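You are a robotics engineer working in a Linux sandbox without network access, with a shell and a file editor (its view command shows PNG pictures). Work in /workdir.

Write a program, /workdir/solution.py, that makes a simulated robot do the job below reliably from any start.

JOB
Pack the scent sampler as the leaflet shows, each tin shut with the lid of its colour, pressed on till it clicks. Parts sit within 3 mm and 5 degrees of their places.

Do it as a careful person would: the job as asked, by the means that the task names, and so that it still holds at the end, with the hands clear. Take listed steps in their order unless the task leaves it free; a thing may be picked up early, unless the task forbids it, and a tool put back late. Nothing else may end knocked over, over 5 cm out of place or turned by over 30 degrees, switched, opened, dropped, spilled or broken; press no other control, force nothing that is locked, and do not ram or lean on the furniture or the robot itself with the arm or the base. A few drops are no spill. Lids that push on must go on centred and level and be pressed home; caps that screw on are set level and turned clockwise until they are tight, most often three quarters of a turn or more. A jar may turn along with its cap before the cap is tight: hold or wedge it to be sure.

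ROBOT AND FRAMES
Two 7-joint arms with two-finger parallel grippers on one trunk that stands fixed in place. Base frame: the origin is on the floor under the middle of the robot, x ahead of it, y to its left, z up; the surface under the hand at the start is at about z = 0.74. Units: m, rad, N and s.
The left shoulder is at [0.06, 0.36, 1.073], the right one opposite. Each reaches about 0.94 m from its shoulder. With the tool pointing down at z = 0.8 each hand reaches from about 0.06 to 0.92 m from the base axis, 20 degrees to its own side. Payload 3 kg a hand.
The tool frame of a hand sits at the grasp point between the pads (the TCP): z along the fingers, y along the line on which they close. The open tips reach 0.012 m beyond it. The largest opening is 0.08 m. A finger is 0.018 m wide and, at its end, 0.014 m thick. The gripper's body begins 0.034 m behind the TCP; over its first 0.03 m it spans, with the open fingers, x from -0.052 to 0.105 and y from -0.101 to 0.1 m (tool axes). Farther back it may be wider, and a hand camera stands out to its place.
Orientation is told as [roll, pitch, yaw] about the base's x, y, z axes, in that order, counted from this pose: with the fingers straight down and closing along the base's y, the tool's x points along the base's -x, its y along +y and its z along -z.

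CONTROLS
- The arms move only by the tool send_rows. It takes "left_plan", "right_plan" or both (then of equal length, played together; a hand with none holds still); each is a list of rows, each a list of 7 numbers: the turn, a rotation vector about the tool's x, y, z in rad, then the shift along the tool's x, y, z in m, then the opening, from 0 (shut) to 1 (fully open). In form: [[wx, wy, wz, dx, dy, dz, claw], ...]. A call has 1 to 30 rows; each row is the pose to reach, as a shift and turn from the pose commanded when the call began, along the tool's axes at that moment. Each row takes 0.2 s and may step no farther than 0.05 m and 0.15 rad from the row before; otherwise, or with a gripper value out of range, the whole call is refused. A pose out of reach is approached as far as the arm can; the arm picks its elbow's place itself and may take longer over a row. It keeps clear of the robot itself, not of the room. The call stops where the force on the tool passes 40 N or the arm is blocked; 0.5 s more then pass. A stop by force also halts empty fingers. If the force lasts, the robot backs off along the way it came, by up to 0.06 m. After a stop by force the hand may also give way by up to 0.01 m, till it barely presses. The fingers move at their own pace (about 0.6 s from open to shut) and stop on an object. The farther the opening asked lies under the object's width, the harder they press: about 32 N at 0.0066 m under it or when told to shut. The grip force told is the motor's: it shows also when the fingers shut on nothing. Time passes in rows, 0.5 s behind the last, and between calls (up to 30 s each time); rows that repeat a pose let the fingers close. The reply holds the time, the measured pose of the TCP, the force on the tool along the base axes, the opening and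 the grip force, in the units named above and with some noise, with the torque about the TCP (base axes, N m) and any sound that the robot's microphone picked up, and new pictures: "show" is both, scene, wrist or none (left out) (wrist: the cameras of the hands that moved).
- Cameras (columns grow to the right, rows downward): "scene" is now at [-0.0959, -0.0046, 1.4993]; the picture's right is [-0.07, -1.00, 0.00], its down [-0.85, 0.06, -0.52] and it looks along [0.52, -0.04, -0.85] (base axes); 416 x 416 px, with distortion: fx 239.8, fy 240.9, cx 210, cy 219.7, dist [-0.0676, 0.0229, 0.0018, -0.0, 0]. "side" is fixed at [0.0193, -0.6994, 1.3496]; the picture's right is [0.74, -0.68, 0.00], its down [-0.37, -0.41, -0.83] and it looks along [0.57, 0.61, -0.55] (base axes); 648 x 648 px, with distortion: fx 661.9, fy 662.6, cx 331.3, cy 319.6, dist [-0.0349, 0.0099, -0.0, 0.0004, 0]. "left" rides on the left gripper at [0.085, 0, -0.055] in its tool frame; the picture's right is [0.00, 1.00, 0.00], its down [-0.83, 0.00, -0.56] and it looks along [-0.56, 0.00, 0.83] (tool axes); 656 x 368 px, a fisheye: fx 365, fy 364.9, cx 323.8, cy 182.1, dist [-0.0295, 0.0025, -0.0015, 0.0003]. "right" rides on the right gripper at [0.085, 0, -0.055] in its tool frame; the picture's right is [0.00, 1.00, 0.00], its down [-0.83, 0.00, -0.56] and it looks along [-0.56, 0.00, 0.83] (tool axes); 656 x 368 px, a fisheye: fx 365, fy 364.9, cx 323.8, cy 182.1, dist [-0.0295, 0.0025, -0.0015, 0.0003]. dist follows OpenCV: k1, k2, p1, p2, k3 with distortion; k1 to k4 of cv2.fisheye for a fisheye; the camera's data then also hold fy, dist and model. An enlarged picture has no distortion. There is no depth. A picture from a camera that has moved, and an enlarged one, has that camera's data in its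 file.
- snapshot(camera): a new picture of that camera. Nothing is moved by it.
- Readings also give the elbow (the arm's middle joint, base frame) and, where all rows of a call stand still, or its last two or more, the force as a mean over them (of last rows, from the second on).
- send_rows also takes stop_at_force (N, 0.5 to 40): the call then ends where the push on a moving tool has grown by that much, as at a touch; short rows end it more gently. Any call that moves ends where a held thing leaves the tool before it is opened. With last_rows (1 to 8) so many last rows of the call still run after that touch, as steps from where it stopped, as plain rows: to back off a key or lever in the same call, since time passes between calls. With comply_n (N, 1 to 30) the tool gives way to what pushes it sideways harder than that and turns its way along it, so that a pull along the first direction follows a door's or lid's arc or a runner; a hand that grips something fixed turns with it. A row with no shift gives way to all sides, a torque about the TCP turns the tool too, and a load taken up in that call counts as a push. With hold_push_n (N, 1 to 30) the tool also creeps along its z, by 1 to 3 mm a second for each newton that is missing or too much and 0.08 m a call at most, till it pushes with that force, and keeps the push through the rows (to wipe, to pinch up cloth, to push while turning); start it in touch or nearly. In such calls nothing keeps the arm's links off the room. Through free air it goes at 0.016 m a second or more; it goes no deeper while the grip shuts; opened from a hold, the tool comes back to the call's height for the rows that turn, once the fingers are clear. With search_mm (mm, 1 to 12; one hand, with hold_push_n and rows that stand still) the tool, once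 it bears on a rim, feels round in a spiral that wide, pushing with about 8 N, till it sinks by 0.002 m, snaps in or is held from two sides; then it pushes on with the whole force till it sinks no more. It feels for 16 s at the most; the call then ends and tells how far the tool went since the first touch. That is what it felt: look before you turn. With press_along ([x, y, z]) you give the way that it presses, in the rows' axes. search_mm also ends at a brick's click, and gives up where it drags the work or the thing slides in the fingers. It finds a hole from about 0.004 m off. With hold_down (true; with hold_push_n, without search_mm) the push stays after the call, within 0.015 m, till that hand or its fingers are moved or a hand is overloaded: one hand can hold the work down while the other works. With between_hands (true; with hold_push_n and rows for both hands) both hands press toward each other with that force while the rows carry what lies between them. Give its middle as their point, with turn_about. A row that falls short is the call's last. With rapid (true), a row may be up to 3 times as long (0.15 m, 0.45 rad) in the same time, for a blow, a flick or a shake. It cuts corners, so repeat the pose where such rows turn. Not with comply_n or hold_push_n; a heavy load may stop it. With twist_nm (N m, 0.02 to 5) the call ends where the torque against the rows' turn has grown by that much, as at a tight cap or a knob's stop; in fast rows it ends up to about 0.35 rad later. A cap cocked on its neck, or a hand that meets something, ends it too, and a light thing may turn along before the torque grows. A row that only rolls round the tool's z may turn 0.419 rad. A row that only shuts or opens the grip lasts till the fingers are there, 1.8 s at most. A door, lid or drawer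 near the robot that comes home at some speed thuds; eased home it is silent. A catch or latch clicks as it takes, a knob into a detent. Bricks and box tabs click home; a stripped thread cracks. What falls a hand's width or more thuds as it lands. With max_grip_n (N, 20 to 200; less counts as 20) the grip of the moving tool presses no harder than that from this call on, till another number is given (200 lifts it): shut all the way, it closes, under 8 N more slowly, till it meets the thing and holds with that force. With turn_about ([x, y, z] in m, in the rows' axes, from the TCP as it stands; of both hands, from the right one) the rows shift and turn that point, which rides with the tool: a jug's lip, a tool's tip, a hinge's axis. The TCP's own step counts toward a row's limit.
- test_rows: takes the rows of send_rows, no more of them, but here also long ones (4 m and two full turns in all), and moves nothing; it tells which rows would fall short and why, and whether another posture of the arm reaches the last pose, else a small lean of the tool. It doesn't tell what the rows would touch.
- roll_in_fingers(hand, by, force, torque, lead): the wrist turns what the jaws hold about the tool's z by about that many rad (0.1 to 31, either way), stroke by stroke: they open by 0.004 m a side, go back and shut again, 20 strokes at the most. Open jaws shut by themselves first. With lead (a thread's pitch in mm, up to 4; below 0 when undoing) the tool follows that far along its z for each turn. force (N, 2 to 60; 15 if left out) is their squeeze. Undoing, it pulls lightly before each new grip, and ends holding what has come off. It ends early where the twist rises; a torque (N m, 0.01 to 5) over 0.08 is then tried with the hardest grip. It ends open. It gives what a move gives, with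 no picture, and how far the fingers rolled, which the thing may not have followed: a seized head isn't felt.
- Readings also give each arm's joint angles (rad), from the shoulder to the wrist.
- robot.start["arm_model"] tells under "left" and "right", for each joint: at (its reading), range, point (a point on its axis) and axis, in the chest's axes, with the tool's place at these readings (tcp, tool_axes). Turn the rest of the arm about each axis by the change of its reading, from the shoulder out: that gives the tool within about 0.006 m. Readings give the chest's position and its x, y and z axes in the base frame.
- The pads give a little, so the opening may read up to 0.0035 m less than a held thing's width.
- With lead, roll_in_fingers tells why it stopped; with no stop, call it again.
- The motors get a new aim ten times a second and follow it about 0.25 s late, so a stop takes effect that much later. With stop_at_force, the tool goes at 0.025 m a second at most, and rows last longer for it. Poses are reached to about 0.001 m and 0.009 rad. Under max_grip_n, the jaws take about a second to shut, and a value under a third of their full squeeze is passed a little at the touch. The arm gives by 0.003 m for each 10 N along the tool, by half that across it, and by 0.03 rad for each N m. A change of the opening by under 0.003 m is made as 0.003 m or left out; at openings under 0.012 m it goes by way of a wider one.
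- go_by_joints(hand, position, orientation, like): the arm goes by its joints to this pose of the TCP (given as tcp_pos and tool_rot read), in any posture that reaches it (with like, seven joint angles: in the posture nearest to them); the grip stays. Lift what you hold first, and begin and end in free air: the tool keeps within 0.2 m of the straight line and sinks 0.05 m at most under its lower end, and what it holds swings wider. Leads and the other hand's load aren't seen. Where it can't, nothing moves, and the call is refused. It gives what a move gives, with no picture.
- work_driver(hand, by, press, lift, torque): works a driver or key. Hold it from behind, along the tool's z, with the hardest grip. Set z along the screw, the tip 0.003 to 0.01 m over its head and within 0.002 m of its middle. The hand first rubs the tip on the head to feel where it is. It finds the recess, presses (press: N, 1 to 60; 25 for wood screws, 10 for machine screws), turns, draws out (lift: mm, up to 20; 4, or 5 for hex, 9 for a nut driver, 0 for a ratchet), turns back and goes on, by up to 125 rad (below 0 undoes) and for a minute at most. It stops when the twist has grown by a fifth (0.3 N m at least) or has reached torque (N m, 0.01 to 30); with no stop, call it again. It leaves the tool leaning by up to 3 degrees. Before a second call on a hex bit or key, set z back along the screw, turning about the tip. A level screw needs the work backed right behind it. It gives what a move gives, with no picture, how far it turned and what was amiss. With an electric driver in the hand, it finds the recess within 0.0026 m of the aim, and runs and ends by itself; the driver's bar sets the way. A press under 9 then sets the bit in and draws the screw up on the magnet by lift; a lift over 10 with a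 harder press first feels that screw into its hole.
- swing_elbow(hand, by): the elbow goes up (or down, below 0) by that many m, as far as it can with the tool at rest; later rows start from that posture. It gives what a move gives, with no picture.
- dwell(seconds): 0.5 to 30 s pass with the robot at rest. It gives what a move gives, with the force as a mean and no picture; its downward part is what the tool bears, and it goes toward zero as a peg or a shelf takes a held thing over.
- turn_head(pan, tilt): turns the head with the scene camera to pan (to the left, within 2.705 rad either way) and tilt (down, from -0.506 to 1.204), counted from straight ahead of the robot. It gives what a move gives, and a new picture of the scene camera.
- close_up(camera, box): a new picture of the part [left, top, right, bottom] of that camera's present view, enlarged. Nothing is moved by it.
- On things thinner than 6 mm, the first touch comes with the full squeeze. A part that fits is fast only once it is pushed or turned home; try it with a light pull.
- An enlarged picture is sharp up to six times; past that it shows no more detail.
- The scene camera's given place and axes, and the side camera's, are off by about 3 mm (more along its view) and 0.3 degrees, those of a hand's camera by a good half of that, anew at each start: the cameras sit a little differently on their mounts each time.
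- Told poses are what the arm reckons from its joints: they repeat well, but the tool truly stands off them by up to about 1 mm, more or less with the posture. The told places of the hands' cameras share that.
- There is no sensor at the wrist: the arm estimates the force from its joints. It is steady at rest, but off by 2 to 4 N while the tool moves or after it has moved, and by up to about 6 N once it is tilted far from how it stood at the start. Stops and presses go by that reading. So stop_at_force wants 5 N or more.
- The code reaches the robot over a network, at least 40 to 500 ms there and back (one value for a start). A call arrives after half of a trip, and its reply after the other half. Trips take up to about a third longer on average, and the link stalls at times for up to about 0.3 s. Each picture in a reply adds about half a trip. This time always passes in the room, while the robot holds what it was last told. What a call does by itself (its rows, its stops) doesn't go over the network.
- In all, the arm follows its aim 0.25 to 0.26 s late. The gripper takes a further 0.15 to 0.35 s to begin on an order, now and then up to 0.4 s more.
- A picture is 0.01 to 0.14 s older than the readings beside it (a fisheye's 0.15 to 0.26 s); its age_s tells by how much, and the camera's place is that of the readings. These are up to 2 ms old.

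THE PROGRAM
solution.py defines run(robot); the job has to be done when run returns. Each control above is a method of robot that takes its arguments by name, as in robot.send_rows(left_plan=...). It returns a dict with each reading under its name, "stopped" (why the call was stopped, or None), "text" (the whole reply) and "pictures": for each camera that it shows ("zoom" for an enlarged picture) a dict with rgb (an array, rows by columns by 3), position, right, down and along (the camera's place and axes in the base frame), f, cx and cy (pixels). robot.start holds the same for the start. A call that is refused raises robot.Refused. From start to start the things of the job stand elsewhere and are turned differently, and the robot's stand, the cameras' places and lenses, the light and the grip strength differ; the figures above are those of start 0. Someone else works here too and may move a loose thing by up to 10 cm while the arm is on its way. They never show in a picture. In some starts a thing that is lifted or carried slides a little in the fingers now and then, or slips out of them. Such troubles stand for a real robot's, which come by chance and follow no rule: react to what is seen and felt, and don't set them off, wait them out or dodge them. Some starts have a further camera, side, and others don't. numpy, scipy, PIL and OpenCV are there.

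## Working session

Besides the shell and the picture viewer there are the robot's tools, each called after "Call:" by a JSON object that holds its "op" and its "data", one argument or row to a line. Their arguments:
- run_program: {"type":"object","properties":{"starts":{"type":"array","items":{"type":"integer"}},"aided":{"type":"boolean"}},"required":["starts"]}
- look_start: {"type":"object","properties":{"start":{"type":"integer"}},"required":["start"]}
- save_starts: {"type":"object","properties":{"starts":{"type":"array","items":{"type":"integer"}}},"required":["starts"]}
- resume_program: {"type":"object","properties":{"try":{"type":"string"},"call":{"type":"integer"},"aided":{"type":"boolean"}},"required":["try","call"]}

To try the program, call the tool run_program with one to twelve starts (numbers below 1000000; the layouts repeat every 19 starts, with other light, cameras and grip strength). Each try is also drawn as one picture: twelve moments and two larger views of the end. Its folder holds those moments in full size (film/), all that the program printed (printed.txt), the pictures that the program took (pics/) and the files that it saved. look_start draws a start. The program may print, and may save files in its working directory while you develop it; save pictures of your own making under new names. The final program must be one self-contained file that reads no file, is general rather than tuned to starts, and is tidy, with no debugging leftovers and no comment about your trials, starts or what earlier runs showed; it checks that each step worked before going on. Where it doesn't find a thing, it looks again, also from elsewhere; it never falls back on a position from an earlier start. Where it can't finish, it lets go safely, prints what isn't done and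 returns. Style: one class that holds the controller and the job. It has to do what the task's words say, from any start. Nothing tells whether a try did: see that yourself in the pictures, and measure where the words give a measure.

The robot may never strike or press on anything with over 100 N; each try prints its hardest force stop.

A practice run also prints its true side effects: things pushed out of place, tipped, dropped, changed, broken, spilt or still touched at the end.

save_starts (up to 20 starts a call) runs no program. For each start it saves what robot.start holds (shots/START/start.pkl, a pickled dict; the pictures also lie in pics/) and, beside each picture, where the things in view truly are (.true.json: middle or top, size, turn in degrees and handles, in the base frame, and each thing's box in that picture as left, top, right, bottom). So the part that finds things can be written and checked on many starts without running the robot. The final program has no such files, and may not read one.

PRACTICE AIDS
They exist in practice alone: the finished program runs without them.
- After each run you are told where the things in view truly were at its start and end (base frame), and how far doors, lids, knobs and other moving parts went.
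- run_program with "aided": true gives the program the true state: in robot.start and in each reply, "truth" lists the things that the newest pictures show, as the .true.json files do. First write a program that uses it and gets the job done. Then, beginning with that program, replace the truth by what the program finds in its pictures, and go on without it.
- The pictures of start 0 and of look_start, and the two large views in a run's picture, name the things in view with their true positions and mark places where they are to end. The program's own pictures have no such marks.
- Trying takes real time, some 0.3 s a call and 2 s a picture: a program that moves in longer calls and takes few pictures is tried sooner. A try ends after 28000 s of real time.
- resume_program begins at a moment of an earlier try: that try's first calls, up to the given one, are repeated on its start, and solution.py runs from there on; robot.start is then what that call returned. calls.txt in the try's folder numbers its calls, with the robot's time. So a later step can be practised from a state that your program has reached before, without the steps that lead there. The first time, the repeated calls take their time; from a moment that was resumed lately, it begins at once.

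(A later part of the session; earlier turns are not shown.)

```bash
cd /workdir && cat src/p3_move.py
```

```text
    # ------------------------------------------------------------------ arms

    def call(self, control, **arguments):
        """Runs a control and keeps its readings."""
        reply = getattr(self.robot, control)(**arguments)
        self.readings = {**self.readings, **reply}
        self.clicks += any(line.startswith("heard") and ("snap" in line or "click" in line)
                           for line in reply["text"].splitlines())
        return reply

    def tool(self, hand):
        """The measured pose of a hand's TCP."""
        turn = Rotation.from_euler("xyz", self.readings[hand + "_tool_rot"]).as_rotvec()
        return self.frame(self.readings[hand + "_tcp_pos"], turn) @ TOOL_DOWN

    def gap(self, hand):
        return self.readings[hand + "_finger_gap"]

    def joints(self, hand):
        return np.array(self.readings[hand + "_joint angles"], float)

    def kinematics(self, hand, joints):
        """Tool poses and Jacobians for rows of joint angles."""
        model, chest = self.robot.start["arm_model"][hand], self.robot.start["chest position"]
        chain, lines = self.frame(np.tile(chest, (len(joints), 1))), []
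        for k, (point, axis) in enumerate(zip(np.array(model["point"]), self.unit(model["axis"]))):
            lines.append((self.apply(chain, point[None])[:, 0], chain[:, :3, :3] @ axis))
            turn = (joints[:, k] - model["at"][k])[:, None] * axis
            chain = chain @ self.frame(point, turn) @ self.frame(-point)
        turn = Rotation.from_matrix(np.transpose(model["tool_axes"])).as_rotvec()
        tool = chain @ self.frame(model["tcp"], turn)
        return tool, np.stack([np.hstack([np.cross(axis, tool[:, :3, 3] - point), axis])
                               for point, axis in lines], -1)

    def solve(self, hand, poses):
        """Joint angles for tool poses, and whether each is reached with room to spare."""
        low, high = (np.array(self.robot.start["arm_model"][hand]["range"]) + [0.15, -0.15]).T
        low[3] = LEAST_ELBOW_BEND
        joints = np.tile(USUAL_POSTURE, (len(poses), 1))
        ease = np.array([1.0, 1.0, 0.3, 1.0, 0.6, 1.0, 3.0])
        for _ in range(30):
            tool, rates = self.kinematics(hand, joints)
            miss = np.hstack([poses[:, :3, 3] - tool[:, :3, 3], 0.3 * Rotation.from_matrix(
                poses[:, :3, :3] @ np.swapaxes(tool[:, :3, :3], 1, 2)).as_rotvec()])
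            rates[:, 3:] *= 0.3
            eased = np.swapaxes(rates * ease, 1, 2)
            step = (eased @ np.linalg.solve(rates @ eased + 2e-4 * np.eye(6), miss[..., None]))[..., 0]
            joints = joints + step / np.maximum(1, 2 * np.abs(step).max(1, keepdims=True))
            joints[:, :6] = np.clip(joints[:, :6], low[:6], high[:6])
        middle = (low[6] + high[6]) / 2
        joints[:, 6] = middle + self.wrap(joints[:, 6] - middle)
        return joints, ((np.abs(miss).max(1) < MM) & (joints[:, 6] > low[6])
                        & (joints[:, 6] < high[6]))

    def between(self, first, second, share):
        """The pose(s) that lie this share of the way from the first to the second."""
        share = np.asarray(share, float)[..., None]
        return self.nudged(first, share * (second[:3, 3] - first[:3, 3]),
                           share * self.turn_between(first, second), np.zeros(3))

    def move(self, hand, *poses, gap=None, pace=0.03, rests=0, **options):
        """Moves a hand through the poses, `pace` metres a row. Returns why it stopped, if it did."""
        if gap is not None:
            self.claws[hand] = float(np.clip(gap / WIDEST_GAP, 0, 1))
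        rows, last = [], self.aims[hand]
        for pose in poses:
            length = max(np.linalg.norm(pose[:3, 3] - last[:3, 3]) / pace,
                         np.linalg.norm(self.turn_between(last, pose)) / 0.12)
            steps = np.ones(int(np.ceil(length)) + 1)
            steps[[0, -1]] = 0.5
            rows += list(self.between(last, pose, np.cumsum(steps) / steps.sum()))
            last = pose
        rows += [last] * (rests if rows else max(1, rests))
        for first in range(0, len(rows), 16):
            chunk = np.array(rows[first:first + 16])
            steps = np.linalg.inv(self.aims[hand]) @ chunk
            plan = np.column_stack([Rotation.from_matrix(steps[:, :3, :3]).as_rotvec(),
                                    steps[:, :3, 3], np.full(len(chunk), self.claws[hand])])
            stopped = self.call("send_rows", **{hand + "_plan": plan.tolist()}, **options)["stopped"]
            self.note_aim(hand, chunk[-1], bool(stopped) or "hold_push_n" in options)
            if stopped:
                return stopped
            if (np.linalg.norm((chunk[-1] - self.aims[hand])[:3, 3]) > 0.015 and "hold_push_n" not in options
                    or np.linalg.norm(self.turn_between(chunk[-1], self.aims[hand])) > 0.1):
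                raise Shortfall(f"the {hand} arm fell short")
        return None

    def note_aim(self, hand, aim, cut_short):
        """Keeps the pose last commanded, which is steadier than the measured one, in step."""
        tool = self.tool(hand)
        shift, turn = aim[:3, 3] - tool[:3, 3], self.turn_between(tool, aim)
        if np.linalg.norm(shift) > 3 * MM or cut_short:
            shift = np.where(np.abs(shift) < MM, shift, 0)
        if np.linalg.norm(turn) > 0.03:
            turn = np.zeros(3)
        self.aims[hand] = self.nudged(tool, shift, turn, np.zeros(3))

    def swing(self, hand, pose, twist=False):
        """Takes a hand by its joints to a pose high up; with `twist`, to one that is not for work."""
        if self.aims[hand][2, 3] < SWING_HEIGHT - 0.03:
            self.carry(hand, self.shifted(self.aims[hand], UP * (SWING_HEIGHT - self.aims[hand][2, 3])))
        joints = self.solve(hand, pose[None])[0][0]
        self.astir.add(hand)
        self.twisted = self.twisted | {hand} if twist else self.twisted - {hand}
        turn = Rotation.from_matrix((pose @ TOOL_DOWN)[:3, :3]).as_euler("xyz")
        try:
            stopped = self.call("go_by_joints", hand=hand, position=pose[:3, 3].tolist(),
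                                orientation=turn.tolist(), like=joints.tolist())["stopped"]
        except self.robot.Refused:
            self.carry(hand, *self.winding(hand, pose), rests=2)
            return
        self.note_aim(hand, pose, bool(stopped))
        self.check_hold(stopped)
        if stopped:
            raise Trouble(stopped)

    def winding(self, hand, pose):
        """Poses on a straight line to `pose` that roll the wrist the way round that it can go."""
        start, now = self.aims[hand], self.joints(hand)
        joints = self.solve(hand, pose[None])[0][0]
        if abs(joints[6] - now[6]) < 1.2:
            return [pose]
        poses = []
        for share in (1 / 3, 2 / 3):
            midway = self.between(start, pose, share)
            along = self.unit(start[:3, 2] * (1 - share) + pose[:3, 2] * share)
            hint = self.kinematics(hand, (now + (joints - now) * share)[None])[0][0, :3, 0]
            across = self.unit(np.cross(along, hint))
            midway[:3, :3] = np.column_stack([np.cross(across, along), across, along])
            poses.append(midway)
        return poses + [pose]

    # ------------------------------------------------------------------ cameras

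    def viewing(self, eye, target, heading=0.0):
        """The tool pose that puts its camera at `eye`, facing `target`, fingers toward `heading`."""
        along = self.unit(np.subtract(target, eye))
        right = self.unit(np.cross([np.cos(heading), np.sin(heading), 0], along))
        camera = self.frame(eye)
        camera[:3, :3] = np.column_stack([right, np.cross(along, right), along])
        return camera @ np.linalg.inv(self.mount)

    def taken_by(self, hand, raw):
        """A picture with its camera's place corrected, and with the hands as they stand."""
        tool, other = self.tool(hand), OTHER[hand]
        picture = self.develop(raw, self.hand_solids(tool, self.gap(hand))[:2]
                               + self.hand_solids(self.tool(other), self.gap(other)))
        self.displace(picture, tool @ self.camera_errors[hand] @ np.linalg.inv(tool))
        return picture

    def displace(self, picture, change):
        picture.position = self.apply(change, picture.position[None])[0]
        picture.axes = change[:3, :3] @ picture.axes

    def glance(self, hand):
        """The whole view of a hand's camera."""
        return self.taken_by(hand, self.call("snapshot", camera=hand)["pictures"][hand])

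    def zoom(self, hand, points, least=45):
        """An enlarged view of the points, as far as a hand's camera sees them."""
        lens, place = self.lenses[hand], self.tool(hand) @ self.mount
        lens.position, lens.axes = place[:3, 3], place[:3, :3]
        spots = np.clip(self.project(lens, np.asarray(points, float)), 0, lens.size)
        half = int(np.clip(np.ptp(spots, axis=0).max() / 2 + lens.f / 30, least, lens.size[1] // 2))
        middle = np.clip((spots.min(0) + spots.max(0)) / 2, half, lens.size - half).astype(int)
        box = [*(middle - half).tolist(), *(middle + half).tolist()]
        return self.taken_by(hand, self.call("close_up", camera=hand, box=box)["pictures"]["zoom"])
```

```bash
cd /workdir && cat src/p4_find.py src/p5_plan.py
```

```text
    # ------------------------------------------------------------------ finding things

    def resting_ways(self, name, way):
        """Orientations in which a thing may rest: "upright", "leaning" on an edge or "fallen"."""
        shape = self.shapes[name]
        step = min(0.3, 0.011 / shape.radius)
        turns = self.frame(turn=np.arange(0, shape.period or step, step)[:, None] * UP)
        if way == "upright":
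            return turns
        headings = self.frame(turn=np.arange(0, 2 * np.pi, step)[:, None] * UP)
        if way == "leaning":
            lean = self.frame(turn=(min(0.45, 0.016 / shape.radius), 0, 0))
            if shape.period:
                headings = headings[::len(headings) // 4]
            return (headings[:, None] @ lean @ np.linalg.inv(headings)[:, None] @ turns).reshape(-1, 4, 4)
        return np.concatenate([headings @ self.frame(turn=(shape.lying, 0, 0)),
                               turns @ self.frame(turn=(np.pi, 0, 0))])

    def guesses(self, name, pictures, middle, span, way):
        """Poses on a grid round `middle`, as far as the thing's main paint shows nearby."""
        shape = self.shapes[name]
        spots = shape.spots[shape.paints == shape.paints[0]]
        anchor = spots.mean(0).astype(float)
        reach = np.linalg.norm(spots - anchor, axis=1).min() + 5 * MM
        ways = self.resting_ways(name, way)
        ways[:, 2, 3] = (BOARD_TOP + shape.floor) / 2 - self.apply(ways, shape.corners)[..., 2].min(1)
        anchors = self.apply(ways, anchor[None])[:, 0]
        step = shape.grid * (1.5 if way != "upright" else 1)
        grid = np.stack(np.meshgrid(*[np.arange(-side, side + step, step) + centre for centre, side
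                                      in zip(middle, np.broadcast_to(span, 2))],
                                    [anchors[:, 2].mean()]), -1).reshape(-1, 3)
        grid = grid[self.clearance(self.frame(grid), np.zeros((1, 3)), self.may_overlap(name),
                                   -np.inf) > 4 * MM]
        likely = np.zeros(len(grid), bool)
        for picture in pictures:
            bare = (picture.paints[shape.paints[0]] < 0.6).astype(np.uint8)
            bare = cv2.morphologyEx(bare, cv2.MORPH_CLOSE, np.ones((2, 2), np.uint8))
            columns, rows, inside = self.pixels(picture, grid)
            likely |= inside & (cv2.distanceTransform(bare, cv2.DIST_L2, 3)[rows, columns] / picture.f
                                * np.linalg.norm(grid - picture.position, axis=1) < reach)
        places, which = np.divmod(np.arange(likely.sum() * len(ways)), len(ways))
        some = self.random.permutation(len(places))[:250000]
        poses = ways[which[some]]
        poses[:, :2, 3] = grid[likely][places[some], :2] - anchors[which[some], :2]
        return poses

    def sightings(self, name, pictures, middle, span, way):
        """Fits of a thing within `span` of `middle`, each rated picture by picture."""
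        shape, level = self.shapes[name], way == "upright"
        poses = self.guesses(name, pictures, middle, span, way)
        swing = min(0.15, 0.006 / shape.radius)
        spin = swing if shape.period or not level else 0
        lift = (shape.floor - BOARD_TOP) / 2
        freedom = [shape.grid * 0.7] * 2 + ([lift, 0, 0] if level else [0.004, swing, swing]) + [spin]
        doubt = [0.01, 0.01] + ([1.5 * MM + lift, 0.006, 0.006] if level else [0.01, 0.2, 0.2])
        screens = self.screens(name)
        for pose in self.search(shape, poses, pictures, freedom, 8 if shape.slides else 4):
            if shape.slides:
                pose = self.slid(shape, self.fit(shape, pose, pictures, doubt + [0.2], screens).pose, pictures)
            sighting = self.fit(shape, pose, pictures, doubt + [0.2], screens)
            apart = [self.fit(shape, sighting.pose, [picture], [MM] * 3 + [0.003] * 3, screens, MM)
                     for picture in pictures]
            sighting.score = np.average([fit.score for fit in apart],
                                        weights=[fit.count + 1e-6 for fit in apart])
            yield sighting

    def slid(self, shape, pose, pictures):
        """A slat's pose moved along its length to where its ends and notches show best."""
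        poses = pose @ self.frame(np.arange(-50, 51)[:, None] * [MM, 0, 0])
        return poses[np.argmax(sum(self.edge_match(shape, poses, picture, 1)[0] for picture in pictures))]

    def screens(self, *but):
        """The known things that may hide others."""
        return [(pose, self.shapes[name].opaque) for name, pose in self.poses.items()
                if name not in but]

    # ------------------------------------------------------------------ planning

    def clearance(self, poses, points, but=(), floor=BOARD_TOP, more=()):
        """For each pose, how far its points stay from the floor, the known things and `more`."""
        cloud = self.apply(poses.astype(np.float32), points.astype(np.float32))
        least = np.minimum(cloud[..., 2].min(1) - floor, 0.04)
        cloud = cloud.reshape(-1, 3)
        things = [(pose, self.shapes[name].solids) for name, pose in self.poses.items()
                  if name not in but]
        for pose, solids in things + list(more):
            corners = self.apply(pose, np.vstack([solid.corners for solid in solids]))
            near = np.flatnonzero(((cloud > corners.min(0) - 0.04)
                                   & (cloud < corners.max(0) + 0.04)).all(1))
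            if len(near):
                local = self.apply(np.linalg.inv(pose), cloud[near])
                depths = [(local @ s.planes[:, :3].T + s.planes[:, 3]).max(1) for s in solids]
                np.minimum.at(least, near // len(points), np.min(depths, 0))
        return least

    def other_hand(self, hand, planned=False):
        """The other hand as an obstacle; with `planned`, where it will be when this one moves."""
        other = OTHER[hand]
        pose = self.parks[other] if planned and other != self.holder else self.tool(other)
        return self.hand_solids(pose, self.gap(other))

    def awkwardness(self, hand, tools):
        """The cost of tool poses for lean, roll and stretch; infinite where they are out of reach.

        After setbacks, chance has a say, so that what has failed is tried in another way.
        """
        joints, reached = self.solve(hand, tools)
        lean = np.pi - self.tilt(tools)
        cost = 2 * lean + 0.1 * joints[:, 6] ** 2 + 0.5 * np.maximum(0, 1.2 - joints[:, 3])
        cost += 6 * np.maximum(0, -np.sign(self.shoulders[hand][1]) * tools[:, 1, 3] - 0.15)
        cost += 0.7 * max(0, self.setbacks - 1) * self.random.random(len(tools))
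        return np.where(reached, cost, np.inf)

    def options(self, hand, name, pose, holds=None):
        """The tool poses of all holds and spins on a thing at `pose`, their cost and room."""
        shape = self.shapes[name]
        spun = pose @ self.frame(turn=(shape.spins[:, None] if holds is None else [[0]]) * UP)
        holds = holds or shape.holds
        tools = np.array([spun @ hold.grasp for hold in holds])
        cost, room = np.full(tools.shape[:2], np.inf), np.zeros(tools.shape[:2])
        fair = (tools[..., 2, 2] < -0.5) & (np.abs(tools[..., 2, 1]) < 0.45)
        if fair.any():
            cost[fair] = self.awkwardness(hand, tools[fair])
        floor = min(BOARD_TOP, self.apply(pose, shape.corners)[:, 2].min() + MM)
        carried = self.riders(name)
        for k, hold in enumerate(holds):
            fair = np.isfinite(cost[k])
            if fair.any():
                fingers = self.hand_points(hold.width + LEAST_SPARE) - UP * hold.graze
                room[k, fair] = np.minimum(
                    self.clearance(tools[k, fair], fingers, carried, floor),
                    self.clearance(tools[k, fair], self.hand.body_skin, carried, floor) - 2 * MM)
                cost[k] += hold.penalty + 4 * np.abs(tools[k, :, 2, 1])
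        cost += np.where(room > 1.2 * MM, np.maximum(0, 1 - room / (5 * MM)), np.inf)
        return Record(hand=hand, holds=holds, tools=tools, cost=cost, room=room)

    def makeshift_holds(self, name):
        """Ways for upright fingers to pinch a thing, however it lies."""
        shape, pose, holds = self.shapes[name], self.poses[name], []
        cloud = self.apply(pose, self.skin(shape.solids, 3 * MM))
        for along in np.arange(-3, 4) * 0.28 * shape.radius if shape.slides else [0]:
            for turn in np.arange(0, 6.2, np.pi if shape.slides else np.pi / 8) + self.yaw(pose):
                tool = self.frame(self.place_of(name) + along * pose[:3, 0], turn * UP) @ TOOL_DOWN
                local = self.apply(np.linalg.inv(tool), cloud)
                local = local[np.abs(local[:, 0]) < 0.01]
                low, high = local.min(0), local.max(0)
                for share in (0.55, 0.75, 1.0) if high[1] - low[1] < 0.066 else ():
                    tips = low[2] + share * (high[2] - low[2])
                    grasp = tool @ self.frame((0, (low[1] + high[1]) / 2, tips - 0.012))
                    holds.append(Record(width=high[1] - low[1], graze=3 * MM,
                                        penalty=2 - share + 30 * (high[1] - low[1]) + 10 * abs(along),
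                                        grasp=np.linalg.inv(pose) @ grasp))
        return holds

    def riders(self, name):
        """A thing and what moves with it."""
        if name.endswith("lid") and name in self.packed:
            return [name, PLAN[name][0]]
        return [name]

    def best_move(self, name, picks, drops, shifts):
        """The cheapest way to take a thing by one of `picks` and leave it by one of `drops`.

        `shifts` tells by how many spins the two may differ.
        """
        best = Record(cost=np.inf)
        for pick, drop in zip(picks, drops):
            for shift in shifts:
                ends = np.roll(drop.tools, -shift, 1)
                turn = np.arccos(np.clip((pick.tools[..., :3, 0] * ends[..., :3, 0]).sum(-1), -1, 1))
                cost = pick.cost + np.roll(drop.cost, -shift, 1) + 0.1 * turn
                cost += 0.3 * (pick.hand != self.working)
                k = np.unravel_index(np.argmin(cost), cost.shape)
                if cost[k] < best.cost:
                    first = self.take(name, pick, k)
                    best = Record(cost=cost[k], first=first, second=None, final=False,
                                  end=ends[k] @ np.linalg.inv(first.grasp),
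                                  room=np.roll(drop.room, -shift, 1)[k])
        return best

    def take(self, name, pick, index):
        """One of a hand's options on a thing where it lies."""
        return Record(hand=pick.hand, width=pick.holds[index[0]].width, room=pick.room[index],
                      grasp=np.linalg.inv(self.poses[name]) @ pick.tools[index])

    def best_relay(self, name, picks, drops):
        """The cheapest way to take a thing with one hand and leave it with the other."""
        shape, pairs = self.shapes[name], []
        spins = self.frame(turn=np.arange(0, 6, shape.period or np.pi / 2)[:, None] * UP)
        for pick, drop in zip(picks, drops[::-1]):
            for a in np.flatnonzero(np.isfinite(pick.cost.min(1))):
                giver = shape.holds[a]
                first = self.take(name, pick, (a, pick.cost[a].argmin()))
                solids = self.hand_solids(first.grasp, giver.width + 0.02)
                for b in np.flatnonzero(np.isfinite(drop.cost.min(1))):
                    taker, k = shape.holds[b], (b, drop.cost[b].argmin())
                    grasps = first.grasp @ np.linalg.inv(giver.grasp) @ spins @ taker.grasp
                    points = np.vstack([self.hand_points(taker.width + 0.02)[::3], self.hand.body_skin])
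                    rooms = self.clearance(grasps, points, self.poses, -np.inf, solids)
                    pairs += [Record(cost=pick.cost[a].min() + drop.cost[k] - 60 * min(room, 0.03),
                                     first=first, final=False, room=drop.room[k],
                                     end=drop.tools[k] @ np.linalg.inv(grasp),
                                     second=Record(hand=drop.hand, width=taker.width, grasp=grasp))
                              for grasp, room in zip(grasps, rooms) if room > 5 * MM]
        for move in sorted(pairs, key=lambda pair: pair.cost)[:12]:
            move.meeting = self.meeting(name, move.first, move.second)
            if move.meeting is not None:
                return move
        return Record(cost=np.inf)

    def meeting(self, name, *takes):
        """A pose in the air in which two hands can both hold a thing, if there is one."""
        poses = self.frame(MEETING_POINT, Rotation.random(2000, random_state=self.random).as_rotvec())
        poses = poses @ self.frame(-self.shapes[name].centre)
        inward = {"left": -1, "right": 1}
        facing = np.min([inward[take.hand] * (poses @ take.grasp)[:, 1, 2]
                         - 0.4 * (poses @ take.grasp)[:, 2, 2] for take in takes], 0)
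        poses = poses[np.argsort(-facing)[:120]]
        cost = np.zeros(len(poses))
        for take in takes:
            for back in (0, STAND_OFF):
                joints, reached = self.solve(take.hand, poses @ take.grasp @ self.frame(-back * UP))
                cost += np.where(reached, ((joints - USUAL_POSTURE) ** 2) @ [1, 1, 1, 1, 1, 1, 0.2], np.inf)
        return poses[np.argmin(cost)] if np.isfinite(cost.min()) else None

    def goal(self, name):
        base, x, y, z, turn = PLAN[name]
        return self.poses[base] @ self.frame(np.array([x, y, z]) * MM, np.radians(turn) * UP)

    def board_grid(self, step, margin):
        """Points on the board, `step` apart and `margin` within the part known to be level."""
        grid = np.stack(np.meshgrid(np.arange(0.3, 0.9, step), np.arange(-0.7, 0.6, step),
                                    [BOARD_TOP]), -1).reshape(-1, 3)
        return grid[(grid[:, :2] @ self.board_outline[:, :2].T + self.board_outline[:, 2]).max(1) < -margin]

    def free_spots(self, name, near):
        """Level poses on the board with room for a thing, by their distance from the points `near`."""
        shape = self.shapes[name]
        grid = self.board_grid(0.015, shape.radius / 2)
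        spots = self.frame(grid, UP * (self.yaw(self.poses[name]) if shape.period else 0))
        room = self.clearance(spots, shape.skin, [name], -np.inf)
        cost = sum(np.linalg.norm(grid - point, axis=1) for point in near) - 4 * room
        cost[room < 12 * MM] = np.inf
        while np.isfinite(cost.min()):
            k = np.argmin(cost)
            yield spots[k]
            cost[np.linalg.norm(grid - grid[k], axis=1) < 0.05] = np.inf

    def route(self, name):
        """The next move of a thing: to its place, or to a spot from where it can get there."""
        shape, here, goal = self.shapes[name], self.poses[name], self.goal(name)
        count, upright = len(shape.spins), self.tilt(here) < 0.12
        if shape.period:
            shifts = [0, count // 2]
        else:
            shifts = [0] if name in self.labelled else range(count)
        picks = [self.options(hand, name, here) for hand in HANDS]
        drops = [self.options(hand, name, goal) for hand in HANDS]
        if not np.isfinite([drop.cost for drop in drops]).any():
            raise Trouble(f"no hand can get at the place of the {name}")
        best = Record(cost=np.inf)
        if upright or shape.period:
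            best = self.best_move(name, picks, drops, shifts)
            best.final = True
        spots = list(islice(self.free_spots(name, (here[:3, 3], goal[:3, 3])), 20))
        for tried, spot in enumerate(spots):
            if best.cost < 3.5 + tried or self.tilt(here) > (0.7 if shape.slides else 1.1):
                break
            rests = [self.options(hand, name, spot) for hand in HANDS]
            for k in [0] if shape.period else range(count):
                move = self.best_move(name, picks, rests, [k])
                onward = self.best_move(name, rests, drops, [shift - k for shift in shifts])
                move.cost += 2.5 + min(onward.cost, np.inf if upright else 6)
                best = min(best, move, key=lambda move: move.cost)
        for end in [goal] * bool(shape.period) + spots[:8]:
            if not np.isfinite(best.cost):
                best = self.best_relay(name, picks, [self.options(hand, name, end) for hand in HANDS])
                best.final = end is goal
        return best if np.isfinite(best.cost) else self.clearing(name, picks)

    def clearing(self, name, picks):
        """A move that takes a thing, just as it lies, to a free spot between the arms, or None."""
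        here = self.poses[name]
        if not np.isfinite([pick.cost for pick in picks]).any():
            holds = self.makeshift_holds(name)
            picks = [self.options(hand, name, here, holds) for hand in HANDS if holds]
        for pick in sorted(picks, key=lambda pick: pick.cost.min()):
            if np.isfinite(pick.cost.min()):
                first = self.take(name, pick, np.unravel_index(pick.cost.argmin(), pick.cost.shape))
                end = self.resting_place(name, first.hand, first.grasp, first.width, [here])
                if end is not None:
                    return Record(cost=pick.cost.min(), first=first, second=None, final=False, end=end, room=0.01)
        return None

    def resting_place(self, name, hand, grasp, width, ways):
        """Where a hand can lay a thing down in the open, tilted as one of the `ways`; or None."""
        shape = self.shapes[name]
        turns = self.frame(turn=np.arange(12)[:, None] * np.pi / 6 * UP)
        poses = np.concatenate([turns @ way for way in ways])
        poses = poses[(poses @ grasp)[:, 2, 2] < -0.5]
        bottoms = self.apply(poses, shape.centre[None])[:, 0]
        bottoms[:, 2] = self.apply(poses, shape.corners)[..., 2].min(1)
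        grid = self.board_grid(0.03, shape.radius / 2)
        grid = grid[np.argsort(np.linalg.norm(grid[:, :2] - MEETING_POINT[:2], axis=1))]
        points = np.vstack([self.hand_points(width + 0.024)[::4], self.hand.body_skin,
                            self.apply(np.linalg.inv(grasp), shape.skin)])
        for margin in (0.015, 0.006) if len(poses) else ():
            for spot in grid:
                ends = self.shifted(poses, spot - bottoms)
                ends = ends[self.clearance(ends @ grasp, points, [name], -np.inf) > margin]
                cost = self.awkwardness(hand, ends @ grasp) if len(ends) else [np.inf]
                if np.isfinite(min(cost)):
                    return ends[np.argmin(cost)]
        return None

    def vantage(self, point, distance, earlier=(), subject=()):
        """A free hand and a tool pose to look at a point from, unlike the `earlier` eyes."""
        hands = [hand for hand in HANDS if hand != self.holder]
        views = [(heading, slant) for heading in np.arange(16) * np.pi / 8
                 for slant in ((0.85, 1.1) if self.holder else (0.3, 0.6, 0.85))]
        ways = np.array([[np.cos(h) * np.sin(s), np.sin(h) * np.sin(s), -np.cos(s)] for h, s in views])
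        eyes = point - distance * ways
        tools = np.array([self.viewing(eye, point, view[0]) for eye, view in zip(eyes, views)])
        points = np.vstack([self.hand_points(WIDEST_GAP)[::5], self.hand.body_skin])
        cost = np.where(self.clearance(tools, points) > 0.025, 0.0, np.inf)
        cost += [2.0 * self.hidden(eye, point[None], self.screens(*subject))[0] for eye in eyes]
        for eye in earlier:
            cost += 6 * np.maximum(0, ways @ self.unit(point - eye) - 0.5) ** 2 / 0.25
        costs = np.array([np.where(
            self.clearance(tools, points, self.poses, more=self.other_hand(hand, True)) > 0.035,
            cost + self.awkwardness(hand, tools) + (hand != self.working), np.inf) for hand in hands])
        hand, view = np.unravel_index(np.argmin(costs), costs.shape)
        if np.isfinite(costs[hand, view]):
            return hands[hand], tools[view]
        if distance > 0.5:
            raise Trouble("there is nowhere to look from")
        return self.vantage(point, distance + 0.06, earlier, subject)

    def crossing(self, hand, target, points, but, margin):
        """The lowest way across to above `target` on which the tool's `points` keep clear."""
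        start, clear, beside = self.aims[hand], [], self.other_hand(hand)
        middles = self.winding(hand, target)[:-1] or [self.between(start, target, 0.5)]
        inward = self.unit((self.shoulders[hand] - middles[0][:3, 3]) * [1, 1, 0])
        lowest = min(start[2, 3], target[2, 3])
        tries = [(rise, detour) for rise in np.arange(0, 0.4, 0.012) for detour in (0, 0.06, 0.14)]
        for rise, detour in sorted(tries, key=lambda pair: pair[0] + 0.6 * pair[1]):
            way = [start, *(self.shifted(pose, inward * detour) for pose in middles), target]
            way = np.array([self.shifted(pose, UP * max(0, lowest + rise - pose[2, 3])) for pose in way])
            steps = np.concatenate([self.between(a, b, np.linspace(0, 1, 14))
                                    for a, b in zip(way, way[1:])])
            if len(clear) < 8 and self.clearance(steps, points, but, more=beside).min() > margin:
                clear.append(list(way))
                if self.solve(hand, way[1:-1])[1].all():
                    return clear[-1]
        if not clear:
            raise Trouble("the way is blocked")
        return clear[0]
```

```bash
cd /workdir && sed -n 1,370p src/p6_job.py
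```

```text
    # ------------------------------------------------------------------ keeping track

    def place_of(self, name):
        return self.apply(self.poses[name], self.shapes[name].centre[None])[0]

    def outline_of(self, name):
        return self.apply(self.poses[name], self.shapes[name].corners)

    def update(self, name, pose):
        """Notes a thing's pose; what is packed on it goes along, and so does a shut lid's tin."""
        if name in self.poses:
            change = pose @ np.linalg.inv(self.poses[name])
            for other in self.packed:
                if PLAN[other][0] == name:
                    self.update(other, change @ self.poses[other])
        for tin in self.riders(name)[1:]:
            self.poses[tin] = self.shifted(self.poses[tin], (pose - self.poses[tin])[:3, 3] * [1, 1, 0])
        if not self.shapes[name].period and self.tilt(pose) > 0.12:
            across = self.unit(np.cross(UP, pose[:3, 2]) + [0, 1e-6, 0])
            pose = pose.copy()
            pose[:3, 0], pose[:3, 1] = np.cross(across, pose[:3, 2]), across
            self.labelled.discard(name)
        self.poses[name] = pose

    def may_overlap(self, name):
        """The things that may seem to share a thing's room: it fits on them, or they on it."""
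        if name in ("case", "cover"):
            return [name, "case", "cover", *self.packed]
        others = [name, "stand", "case", "cover", *self.lost]
        if name.endswith("divider"):
            return others + [other for other in self.packed if other.endswith("divider")]
        return others + [name.replace("lid", "tin"), name.replace("tin", "lid")] * (
            name.replace("lid", "tin") in self.packed)

    def is_taken(self, name, pose):
        """Whether a sighting of a thing at `pose` is really one of another known thing."""
        shape = self.shapes[name]
        if name.endswith("divider"):
            return any(abs(other[:3, 0] @ pose[:3, 0]) > 0.95 and np.abs(
                self.apply(np.linalg.inv(other) @ pose, shape.centre[None])[0] - shape.centre
            ).dot([10, 100, 30]) < 1.2 for other in (
                self.poses[key] for key in self.poses if key.endswith("divider") and key != name))
        inner = shape.centre + (shape.skin - shape.centre) * 0.6
        return self.clearance(pose[None], inner, self.may_overlap(name), -np.inf)[0] < -1.5 * MM

    def settled(self, name, pose, slack=7 * MM):
        """A pose set level on what the thing stands on if it is within `slack` of that."""
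        heights = np.array([TABLE_TOP, BOARD_TOP, self.shapes[name].floor])
        if name in PLAN and PLAN[name][0] in self.poses:
            goal = self.goal(name)[:3, 3]
            if np.linalg.norm(goal[:2] - pose[:2, 3]) < 0.008:
                heights = goal[2:]
        height = heights[np.argmin(np.abs(heights - pose[2, 3]))]
        if self.tilt(pose) > 12 * slack or abs(height - pose[2, 3]) > slack:
            return pose
        return self.frame((*pose[:2, 3], height), UP * self.yaw(pose))

    def seek(self, name, pictures, middle, span, ways=("upright", "leaning")):
        """The best sighting of a thing within `span` of `middle`, trying the ways in turn."""
        shape, best = self.shapes[name], Record(score=0.0)
        for way in ways:
            if best.score < shape.sure + 0.12:
                for sighting in self.sightings(name, pictures, middle, span, way):
                    sighting.score -= 0.06 * (way != "upright")
                    if sighting.score > best.score and not self.is_taken(name, sighting.pose):
                        best, sighting.pose = sighting, self.settled(name, sighting.pose)
        return best

    def refit(self, name, pose, pictures, doubt, *wider, axes=np.eye(3), good=None):
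        """Fits a thing near the pose expected, or within a `wider` doubt if that fits far better."""
        shape, screens = self.shapes[name], self.screens(name)

        def rated(start, spread, window, handicap):
            fit = self.fit(shape, start, pictures, spread, screens, window, axes)
            fit.score = fit.edges * min(1, 0.7 + fit.paint) - handicap
            return fit

        best, to_base = rated(pose, doubt, 2 * MM, 0.0), np.kron(np.eye(2), axes)
        for spread in wider:
            if best.score < (good or shape.good):
                steps = self.random.normal(size=(1000, 6)) * spread @ to_base.T
                cloud = self.nudged(pose, steps[:, :3], steps[:, 3:], shape.centre)
                starts = [pose, *self.search(shape, cloud, pictures, np.abs(to_base) @ spread / 4, 3)]
                if shape.slides:
                    starts.append(self.slid(shape, best.pose, pictures))
                fits = [rated(start, spread, 2 * MM, 0.06 * (name in PLAN)) for start in starts]
                best = max([best] + [fit for fit in fits if fit.count > 0.8 * best.count],
                           key=lambda fit: fit.score)
        return best

    def level_doubts(self, name, *shifts):
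        """Doubts about a resting thing that may lie off by these distances, but not in height."""
        spin = 8 * bool(self.shapes[name].period) + 0.001
        return np.array([[shift, shift, 0.4 * MM, 0.002, 0.002, spin * shift] for shift in shifts])

    def follow(self, name, pictures, sure=None):
        """Measures a resting thing near its known pose. Returns whether it is there.

        Whether it leans or stands proud is judged only from pictures from different places.
        """
        shape, pose = self.shapes[name], self.settled(name, self.poses[name])
        doubts, free = self.level_doubts(name, 2 * MM, 7 * MM), np.r_[[5 * MM] * 3, shape.swings]
        if name not in PLAN or np.ptp([picture.position for picture in pictures], axis=0).max() < 0.02:
            sighting = self.refit(name, pose, pictures, *doubts)
        elif self.tilt(pose) < 0.01:
            sighting = self.refit(name, pose, pictures, *doubts, free, axes=pose[:3, :3])
        else:
            sighting = self.refit(name, pose, pictures, free, free, axes=pose[:3, :3], good=0.9)
        found = sighting.score > (sure or shape.sure)
        if found:
            self.update(name, self.settled(name, sighting.pose, 3 * MM))
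        return found

    def review(self, picture):
        """Looks whether the loose things in a picture are still where they were."""
        for name in [name for name in self.poses if name not in (*self.packed, *self.lost, "stand")]:
            shape, pose, screens = self.shapes[name], self.poses[name], self.screens(name)
            showing = self.showing(shape, pose[None], picture)[0].sum()
            if len(self.visible_edges(shape, pose, picture, screens)) < 0.7 * showing:
                continue
            there = self.fit(shape, pose, [picture], [3 * MM] * 3 + [0.01] * 3, screens, 3 * MM)
            there.score = there.edges * min(1, 0.6 + there.paint)
            if there.score < 0.7 * shape.sure:
                sighting = self.seek(name, [picture], self.place_of(name)[:2], 0.13, ["upright"])
                if sighting.score > shape.sure + 0.05:
                    self.labelled.discard(name)
                    self.update(name, sighting.pose)
                elif there.score < 0.4 * shape.sure:
                    self.lost.add(name)

    def survey(self, names):
        """Looks over the whole table, from more places if need be, till the things are found."""
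        pictures, self.lost = [], set(names)
        for rounds in SURVEY_VIEWS:
            for hand, side in zip(HANDS, (1, -1)):
                for x, y, z, ahead in rounds:
                    self.travel(hand, self.viewing([x, side * y - 0.06, z],
                                                   [ahead, side * y - 0.06, BOARD_TOP]), WIDEST_GAP)
                    pictures.append(self.glance(hand))
            for name in [name for name in names if name in self.lost]:
                middle, span = ((0.85, -0.1), (0.25, 0.35)) if name == "leaflet" else WORKING_AREA
                ways = ["upright", "leaning", "fallen"][:1 if name not in PLAN else 2 + (len(pictures) > 4)]
                sighting = self.seek(name, pictures[-4:], middle, span, ways)
                if sighting.score > self.shapes[name].sure:
                    self.update(name, sighting.pose)
                    self.lost.discard(name)
            if not self.lost:
                return
        raise Trouble("not found: " + ", ".join(sorted(self.lost)))

    def look_at(self, point, distance, earlier=(), subject=()):
        hand, tool = self.vantage(point, distance, earlier, subject)
        with suppress(Shortfall):
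            self.travel(hand, tool, WIDEST_GAP)
        return hand

    def locate(self, name):
        """Measures a thing from close by and from two sides; if it has gone, looks round for it.

        What is near its place is measured against the case.
        """
        for _ in range(3):
            if name not in self.lost:
                pictures, inside = [], name in PLAN and self.misfit(name)[0] < 0.03
                for _ in range(2):
                    hand = self.look_at(self.place_of(name), 0.15 + self.shapes[name].radius,
                                        [picture.position for picture in pictures], subject=[name])
                    if not pictures:
                        self.review(self.glance(hand))
                    pictures.append(self.zoom(hand, self.outline_of(name), 150 if inside else 45))
                if not (inside and self.follow_case(pictures[:1])
                        and all([self.register(picture) for picture in pictures])):
                    self.reconcile(name, pictures)
                if self.follow(name, pictures):
                    if self.shapes[name].slides and sum(self.notch_votes(name, p) for p in pictures) < -0.3:
                        self.poses[name] = self.poses[name] @ self.frame((0, 0, 22 * MM), (np.pi, 0, 0))
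                    return pictures
            self.look_round(name)
        raise Trouble(f"the {name} cannot be made out")

    def look_round(self, name):
        """Finds a thing that was moved or dropped near where it was last known."""
        middle, pictures = self.place_of(name) * [1, 1, 0] + UP * (BOARD_TOP + 0.02), []
        self.labelled.discard(name)
        self.packed.discard(name)
        del self.poses[name]
        for _ in range(3):
            hand = self.look_at(middle, 0.3, [picture.position for picture in pictures])
            pictures.append(self.zoom(hand, middle + 0.15 * np.array([[1, 1, 0], [-1, -1, 0], [1, -1, 0], [-1, 1, 0]])))
            self.review(pictures[-1])
            if len(pictures) > 1:
                ways = ["upright"] + ["leaning", "fallen"] * (name in PLAN)
                sighting = self.seek(name, pictures, middle[:2], 0.14, ways)
                if sighting.score > self.shapes[name].sure:
                    self.lost.discard(name)
                    return self.update(name, sighting.pose)
        return self.survey([name])

    def notch_votes(self, name, picture):
        """How clearly a divider's notches show where its pose has them (+) or opposite (-)."""
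        shape, pose, votes = self.shapes[name], self.poses[name], 0.0
        screens = picture.screens + self.screens(name)
        for z, sign in ((0, 1), (22, -1)):
            inner = z + 3 * sign
            for spot, face in (((0, 0, z), -sign * UP), ((0, 2, inner), (0, 1, 0)), ((0, -2, inner), (0, -1, 0))):
                for notch in shape.notches:
                    along = notch + np.array([-10, -8, 8, 10, -1.5, -0.5, 0.5, 1.5]) * MM
                    points = self.apply(pose, np.array(spot) * MM + along[:, None] * [1, 0, 0])
                    columns, rows, inside = self.pixels(picture, points)
                    facing = self.unit(picture.position - points[5]) @ pose[:3, :3] @ face
                    if inside.all() and facing > 0.3 and not self.hidden(picture.position, points, screens).any():
                        tones = picture.tone[rows, columns]
                        contrast = np.linalg.norm(tones[4:] - np.median(tones[:4], 0), axis=1).mean()
                        votes += sign * facing * np.log(np.clip(contrast / 0.28, 0.5, 4))
        return votes * (-1 if len(shape.notches) == 2 else 1)

    def label_votes(self, name, picture):
        """For every third degree round a tin, whether its label (+) or its paint (-) shows."""
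        pose, angles = self.poses[name], np.radians(np.arange(0, 360, 3))
        outs = np.column_stack([np.cos(angles), np.sin(angles), 0 * angles])
        points = pose[:3, 3] + (outs * 24.1 + np.array([5, 29, 12, 14, 20, 22])[:, None, None] * UP) * MM
        columns, rows, inside = self.pixels(picture, points)
        tints = picture.tone[rows, columns] - picture.tone[rows, columns].mean(-1, keepdims=True)
        columns, rows, _ = self.pixels(picture, pose[:3, 3] + (outs * 9 + 33 * UP) * MM)
        wax = np.median(picture.tone[rows, columns], 0)
        paint = tints[:2].mean(0)
        contrast = wax - wax.mean() - paint
        share = np.median(((tints[2:] - paint) * contrast).sum(-1), 0) / ((contrast ** 2).sum(-1) + 0.01)
        shown = inside.all(0) & ((outs * self.unit(picture.position - points[3])).sum(1) > 0.17)
        shown &= ~self.hidden(picture.position, points[0], picture.screens + self.screens(name))
        return np.clip(4 * (share - 0.42), -1, 1) * shown

    def read_label(self, name, pictures):
        """Turns a tin's frame to its label, looking from more sides till the label is seen."""
        window = np.where(np.abs(self.wrap(np.arange(0, 360, 3), 360)) <= LABEL_HALF_ANGLE, 1.0, 0.0)
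        for _ in range(4):
            votes = sum(self.label_votes(name, picture) for picture in pictures)
            scores = np.array([np.roll(window, k) @ votes for k in range(len(votes))])
            likely = np.exp(1j * np.radians(3 * np.flatnonzero(scores > scores.max() - 1.5)))
            if abs(likely.mean()) > 0.997 and scores.max() > 3:
                self.labelled.add(name)
                self.poses[name] = self.frame(self.poses[name][:3, 3],
                                              UP * (np.angle(likely.mean()) + np.pi / 2))
                return
            hand = self.look_at(self.place_of(name), 0.18, [p.position for p in pictures], subject=[name])
            pictures.append(self.zoom(hand, self.outline_of(name)))
            if not self.follow(name, pictures[-1:]):
                raise Trouble(f"the {name} has moved")

    def calibrate(self, hand):
        """Finds how a hand's camera sits on its mount from where it sees the open fingers."""
        for attempt in range(4):
            if attempt or self.gap(hand) < 0.07:
                self.travel(hand, self.shifted(self.parks[hand], [0.05 * attempt, 0, 0]), WIDEST_GAP)
            picture, tool, pads = self.glance(hand), self.tool(hand), self.pads_shape(self.gap(hand))
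            picture.screens = []
            best = max((self.fit(pads, pose, [picture], [4 * MM] * 3 + [0.002] * 3, window=MM)
                        for pose in self.search(pads, tool[None], [picture], [3 * MM] * 3 + [0] * 3)),
                       key=lambda sighting: sighting.edges, default=Record(edges=0))
            if best.edges > 0.7:
                self.camera_errors[hand] = np.linalg.inv(best.pose) @ tool
                return
        raise Trouble(f"the {hand} camera does not show the fingers")

    # ------------------------------------------------------------------ handling

    def travel(self, hand, target, gap=None, settle=True):
        """Takes a hand up, across and down to `target`, with the other one out of a long way."""
        other, far = OTHER[hand], np.linalg.norm((target - self.aims[hand])[:3, 3]) > 0.06
        if other in self.astir and other != self.holder and (far or hand != self.holder):
            self.park(other)
        self.astir.add(hand)
        self.working = self.holder or hand
        if hand in self.twisted:
            self.swing(hand, self.shifted(target, MEETING_POINT - target[:3, 3]))
        self.cross(hand, target, gap, settle)

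    def cross(self, hand, target, gap=None, settle=False):
        points = [self.hand_points(max(self.gap(hand), gap or 0))[::4], self.hand.body_skin]
        carried = self.riders(self.held) if hand == self.holder else []
        points += [self.apply(self.in_hand(name), self.shapes[name].skin) for name in carried]
        way = self.crossing(hand, target, np.vstack(points), carried, 0.008 if carried else 0.02)
        if way[-1][2, 3] - target[2, 3] > MM and not carried:
            way.append(target)
        self.carry(hand, *way[int(way[0][2, 3] - self.aims[hand][2, 3] < MM):], gap=gap, rests=int(settle))

    def park(self, hand):
        """Takes an empty hand to its own side, and back to the usual posture if it has left that."""
        if hand not in self.twisted:
            self.cross(hand, self.parks[hand])
        if np.abs(self.joints(hand) - self.solve(hand, self.parks[hand][None])[0]).max() > 0.8 or hand in self.twisted:
            self.swing(hand, self.parks[hand])
        self.astir.discard(hand)

    def withdraw(self, hand):
        """Draws an empty hand away from whatever it is at, and parks it."""
        if hand in self.twisted:
            self.move(hand, gap=self.gap(hand) + 0.016)
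            self.carry(hand, self.aims[hand] @ self.frame(-STAND_OFF * UP), pace=0.015)
        elif self.aims[hand][2, 3] < 0.87:
            self.move(hand, self.shifted(self.aims[hand], UP * (0.88 - self.aims[hand][2, 3])), pace=0.02)
        self.park(hand)

    def in_hand(self, name):
        return np.linalg.inv(self.grasp) @ np.linalg.inv(self.poses[self.held]) @ self.poses[name]

    def carry(self, hand, *poses, touch=None, **options):
        """Moves a hand and what it holds. With `touch` (N), returns whether it met something."""
        if touch:
            options.update(stop_at_force=touch, pace=options.get("pace", 5 * MM))
        stopped = self.move(hand, *poses, **options)
        self.check_hold(stopped)
        if stopped and not touch:
            raise Trouble(stopped)
        return bool(stopped)

    def check_hold(self, stopped):
        """Keeps track of the held thing after a move, and notices if it has slipped out."""
        if self.held:
            name, hand = self.held, self.holder
            for other, pose in [(other, self.in_hand(other)) for other in self.riders(name)]:
                self.poses[other] = self.tool(hand) @ pose
            if "left the tool" in (stopped or "") or self.gap(hand) < max(self.width - 6 * MM, MM):
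                self.held = self.holder = None
                self.lost.add(name)
                raise Trouble(f"the {name} slipped out")

    def opening(self, width, room):
        return min(WIDEST_GAP, width + LEAST_SPARE + 2 * np.clip(room - 1.5 * MM, 2 * MM, 5 * MM))

    def grip(self, name, take):
        """Grips a resting thing after a last look from just above it, and lifts it a little."""
        hand, tool = take.hand, self.poses[name] @ take.grasp
        way = self.unit(UP - tool[:3, 1] * tool[2, 1])
        rise = self.outline_of(name)[:, 2].max() + 0.034 - tool[2, 3]
        self.travel(hand, self.shifted(tool, way * rise), self.opening(take.width, take.room))
        sighting = self.refit(name, self.poses[name], [self.zoom(hand, self.outline_of(name))],
                              *self.level_doubts(name, MM, 4 * MM))
        if sighting.score < self.shapes[name].sure - 0.1:
            raise Trouble(f"the {name} is no longer there")
        self.source = self.poses[name] = self.settled(name, sighting.pose, 3 * MM)
        self.close_on(name, take, way * (rise - 0.006))
        return way

    def close_on(self, name, take, start):
        """Brings the open fingers round a thing, from `start` off its grasp, and shuts them."""
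        hand, tool, gap = take.hand, self.poses[name] @ take.grasp, self.gap(take.hand)
        self.carry(hand, self.shifted(tool, start), tool, touch=8)
        if np.linalg.norm(self.tool(hand)[:3, 3] - tool[:3, 3]) > 3 * MM:
            raise Trouble(f"the fingers met something beside the {name}")
        self.move(hand, gap=0.0)
        if not MM < self.gap(hand) < take.width + 3 * MM:
            self.move(hand, gap=gap)
            raise Trouble(f"the fingers did not close on the {name}")
        miss = np.linalg.inv(tool) @ self.tool(hand)
        self.grasp = take.grasp @ self.frame(miss[:3, 3] * [1, 0, 1], (0, miss[0, 2], 0))
        self.holder, self.held, self.width = hand, name, min(take.width, self.gap(hand) + 2 * MM)

    def hand_over(self, move):
        """Passes the held thing to the other hand, high above the table."""
        name, giver, taker = self.held, self.holder, move.second.hand
        if taker in self.astir:
            self.park(taker)
        self.move(taker, gap=move.second.width + 0.016)
        self.travel(giver, self.shifted(self.aims[giver], MEETING_POINT - self.aims[giver][:3, 3]), settle=False)
        self.swing(giver, move.meeting @ self.grasp, twist=True)
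        self.weigh_up([self.zoom(giver, self.outline_of(name))])
        self.swing(taker, self.poses[name] @ move.second.grasp @ self.frame(-STAND_OFF * UP), twist=True)
        for distance in (STAND_OFF, 0.04):
```

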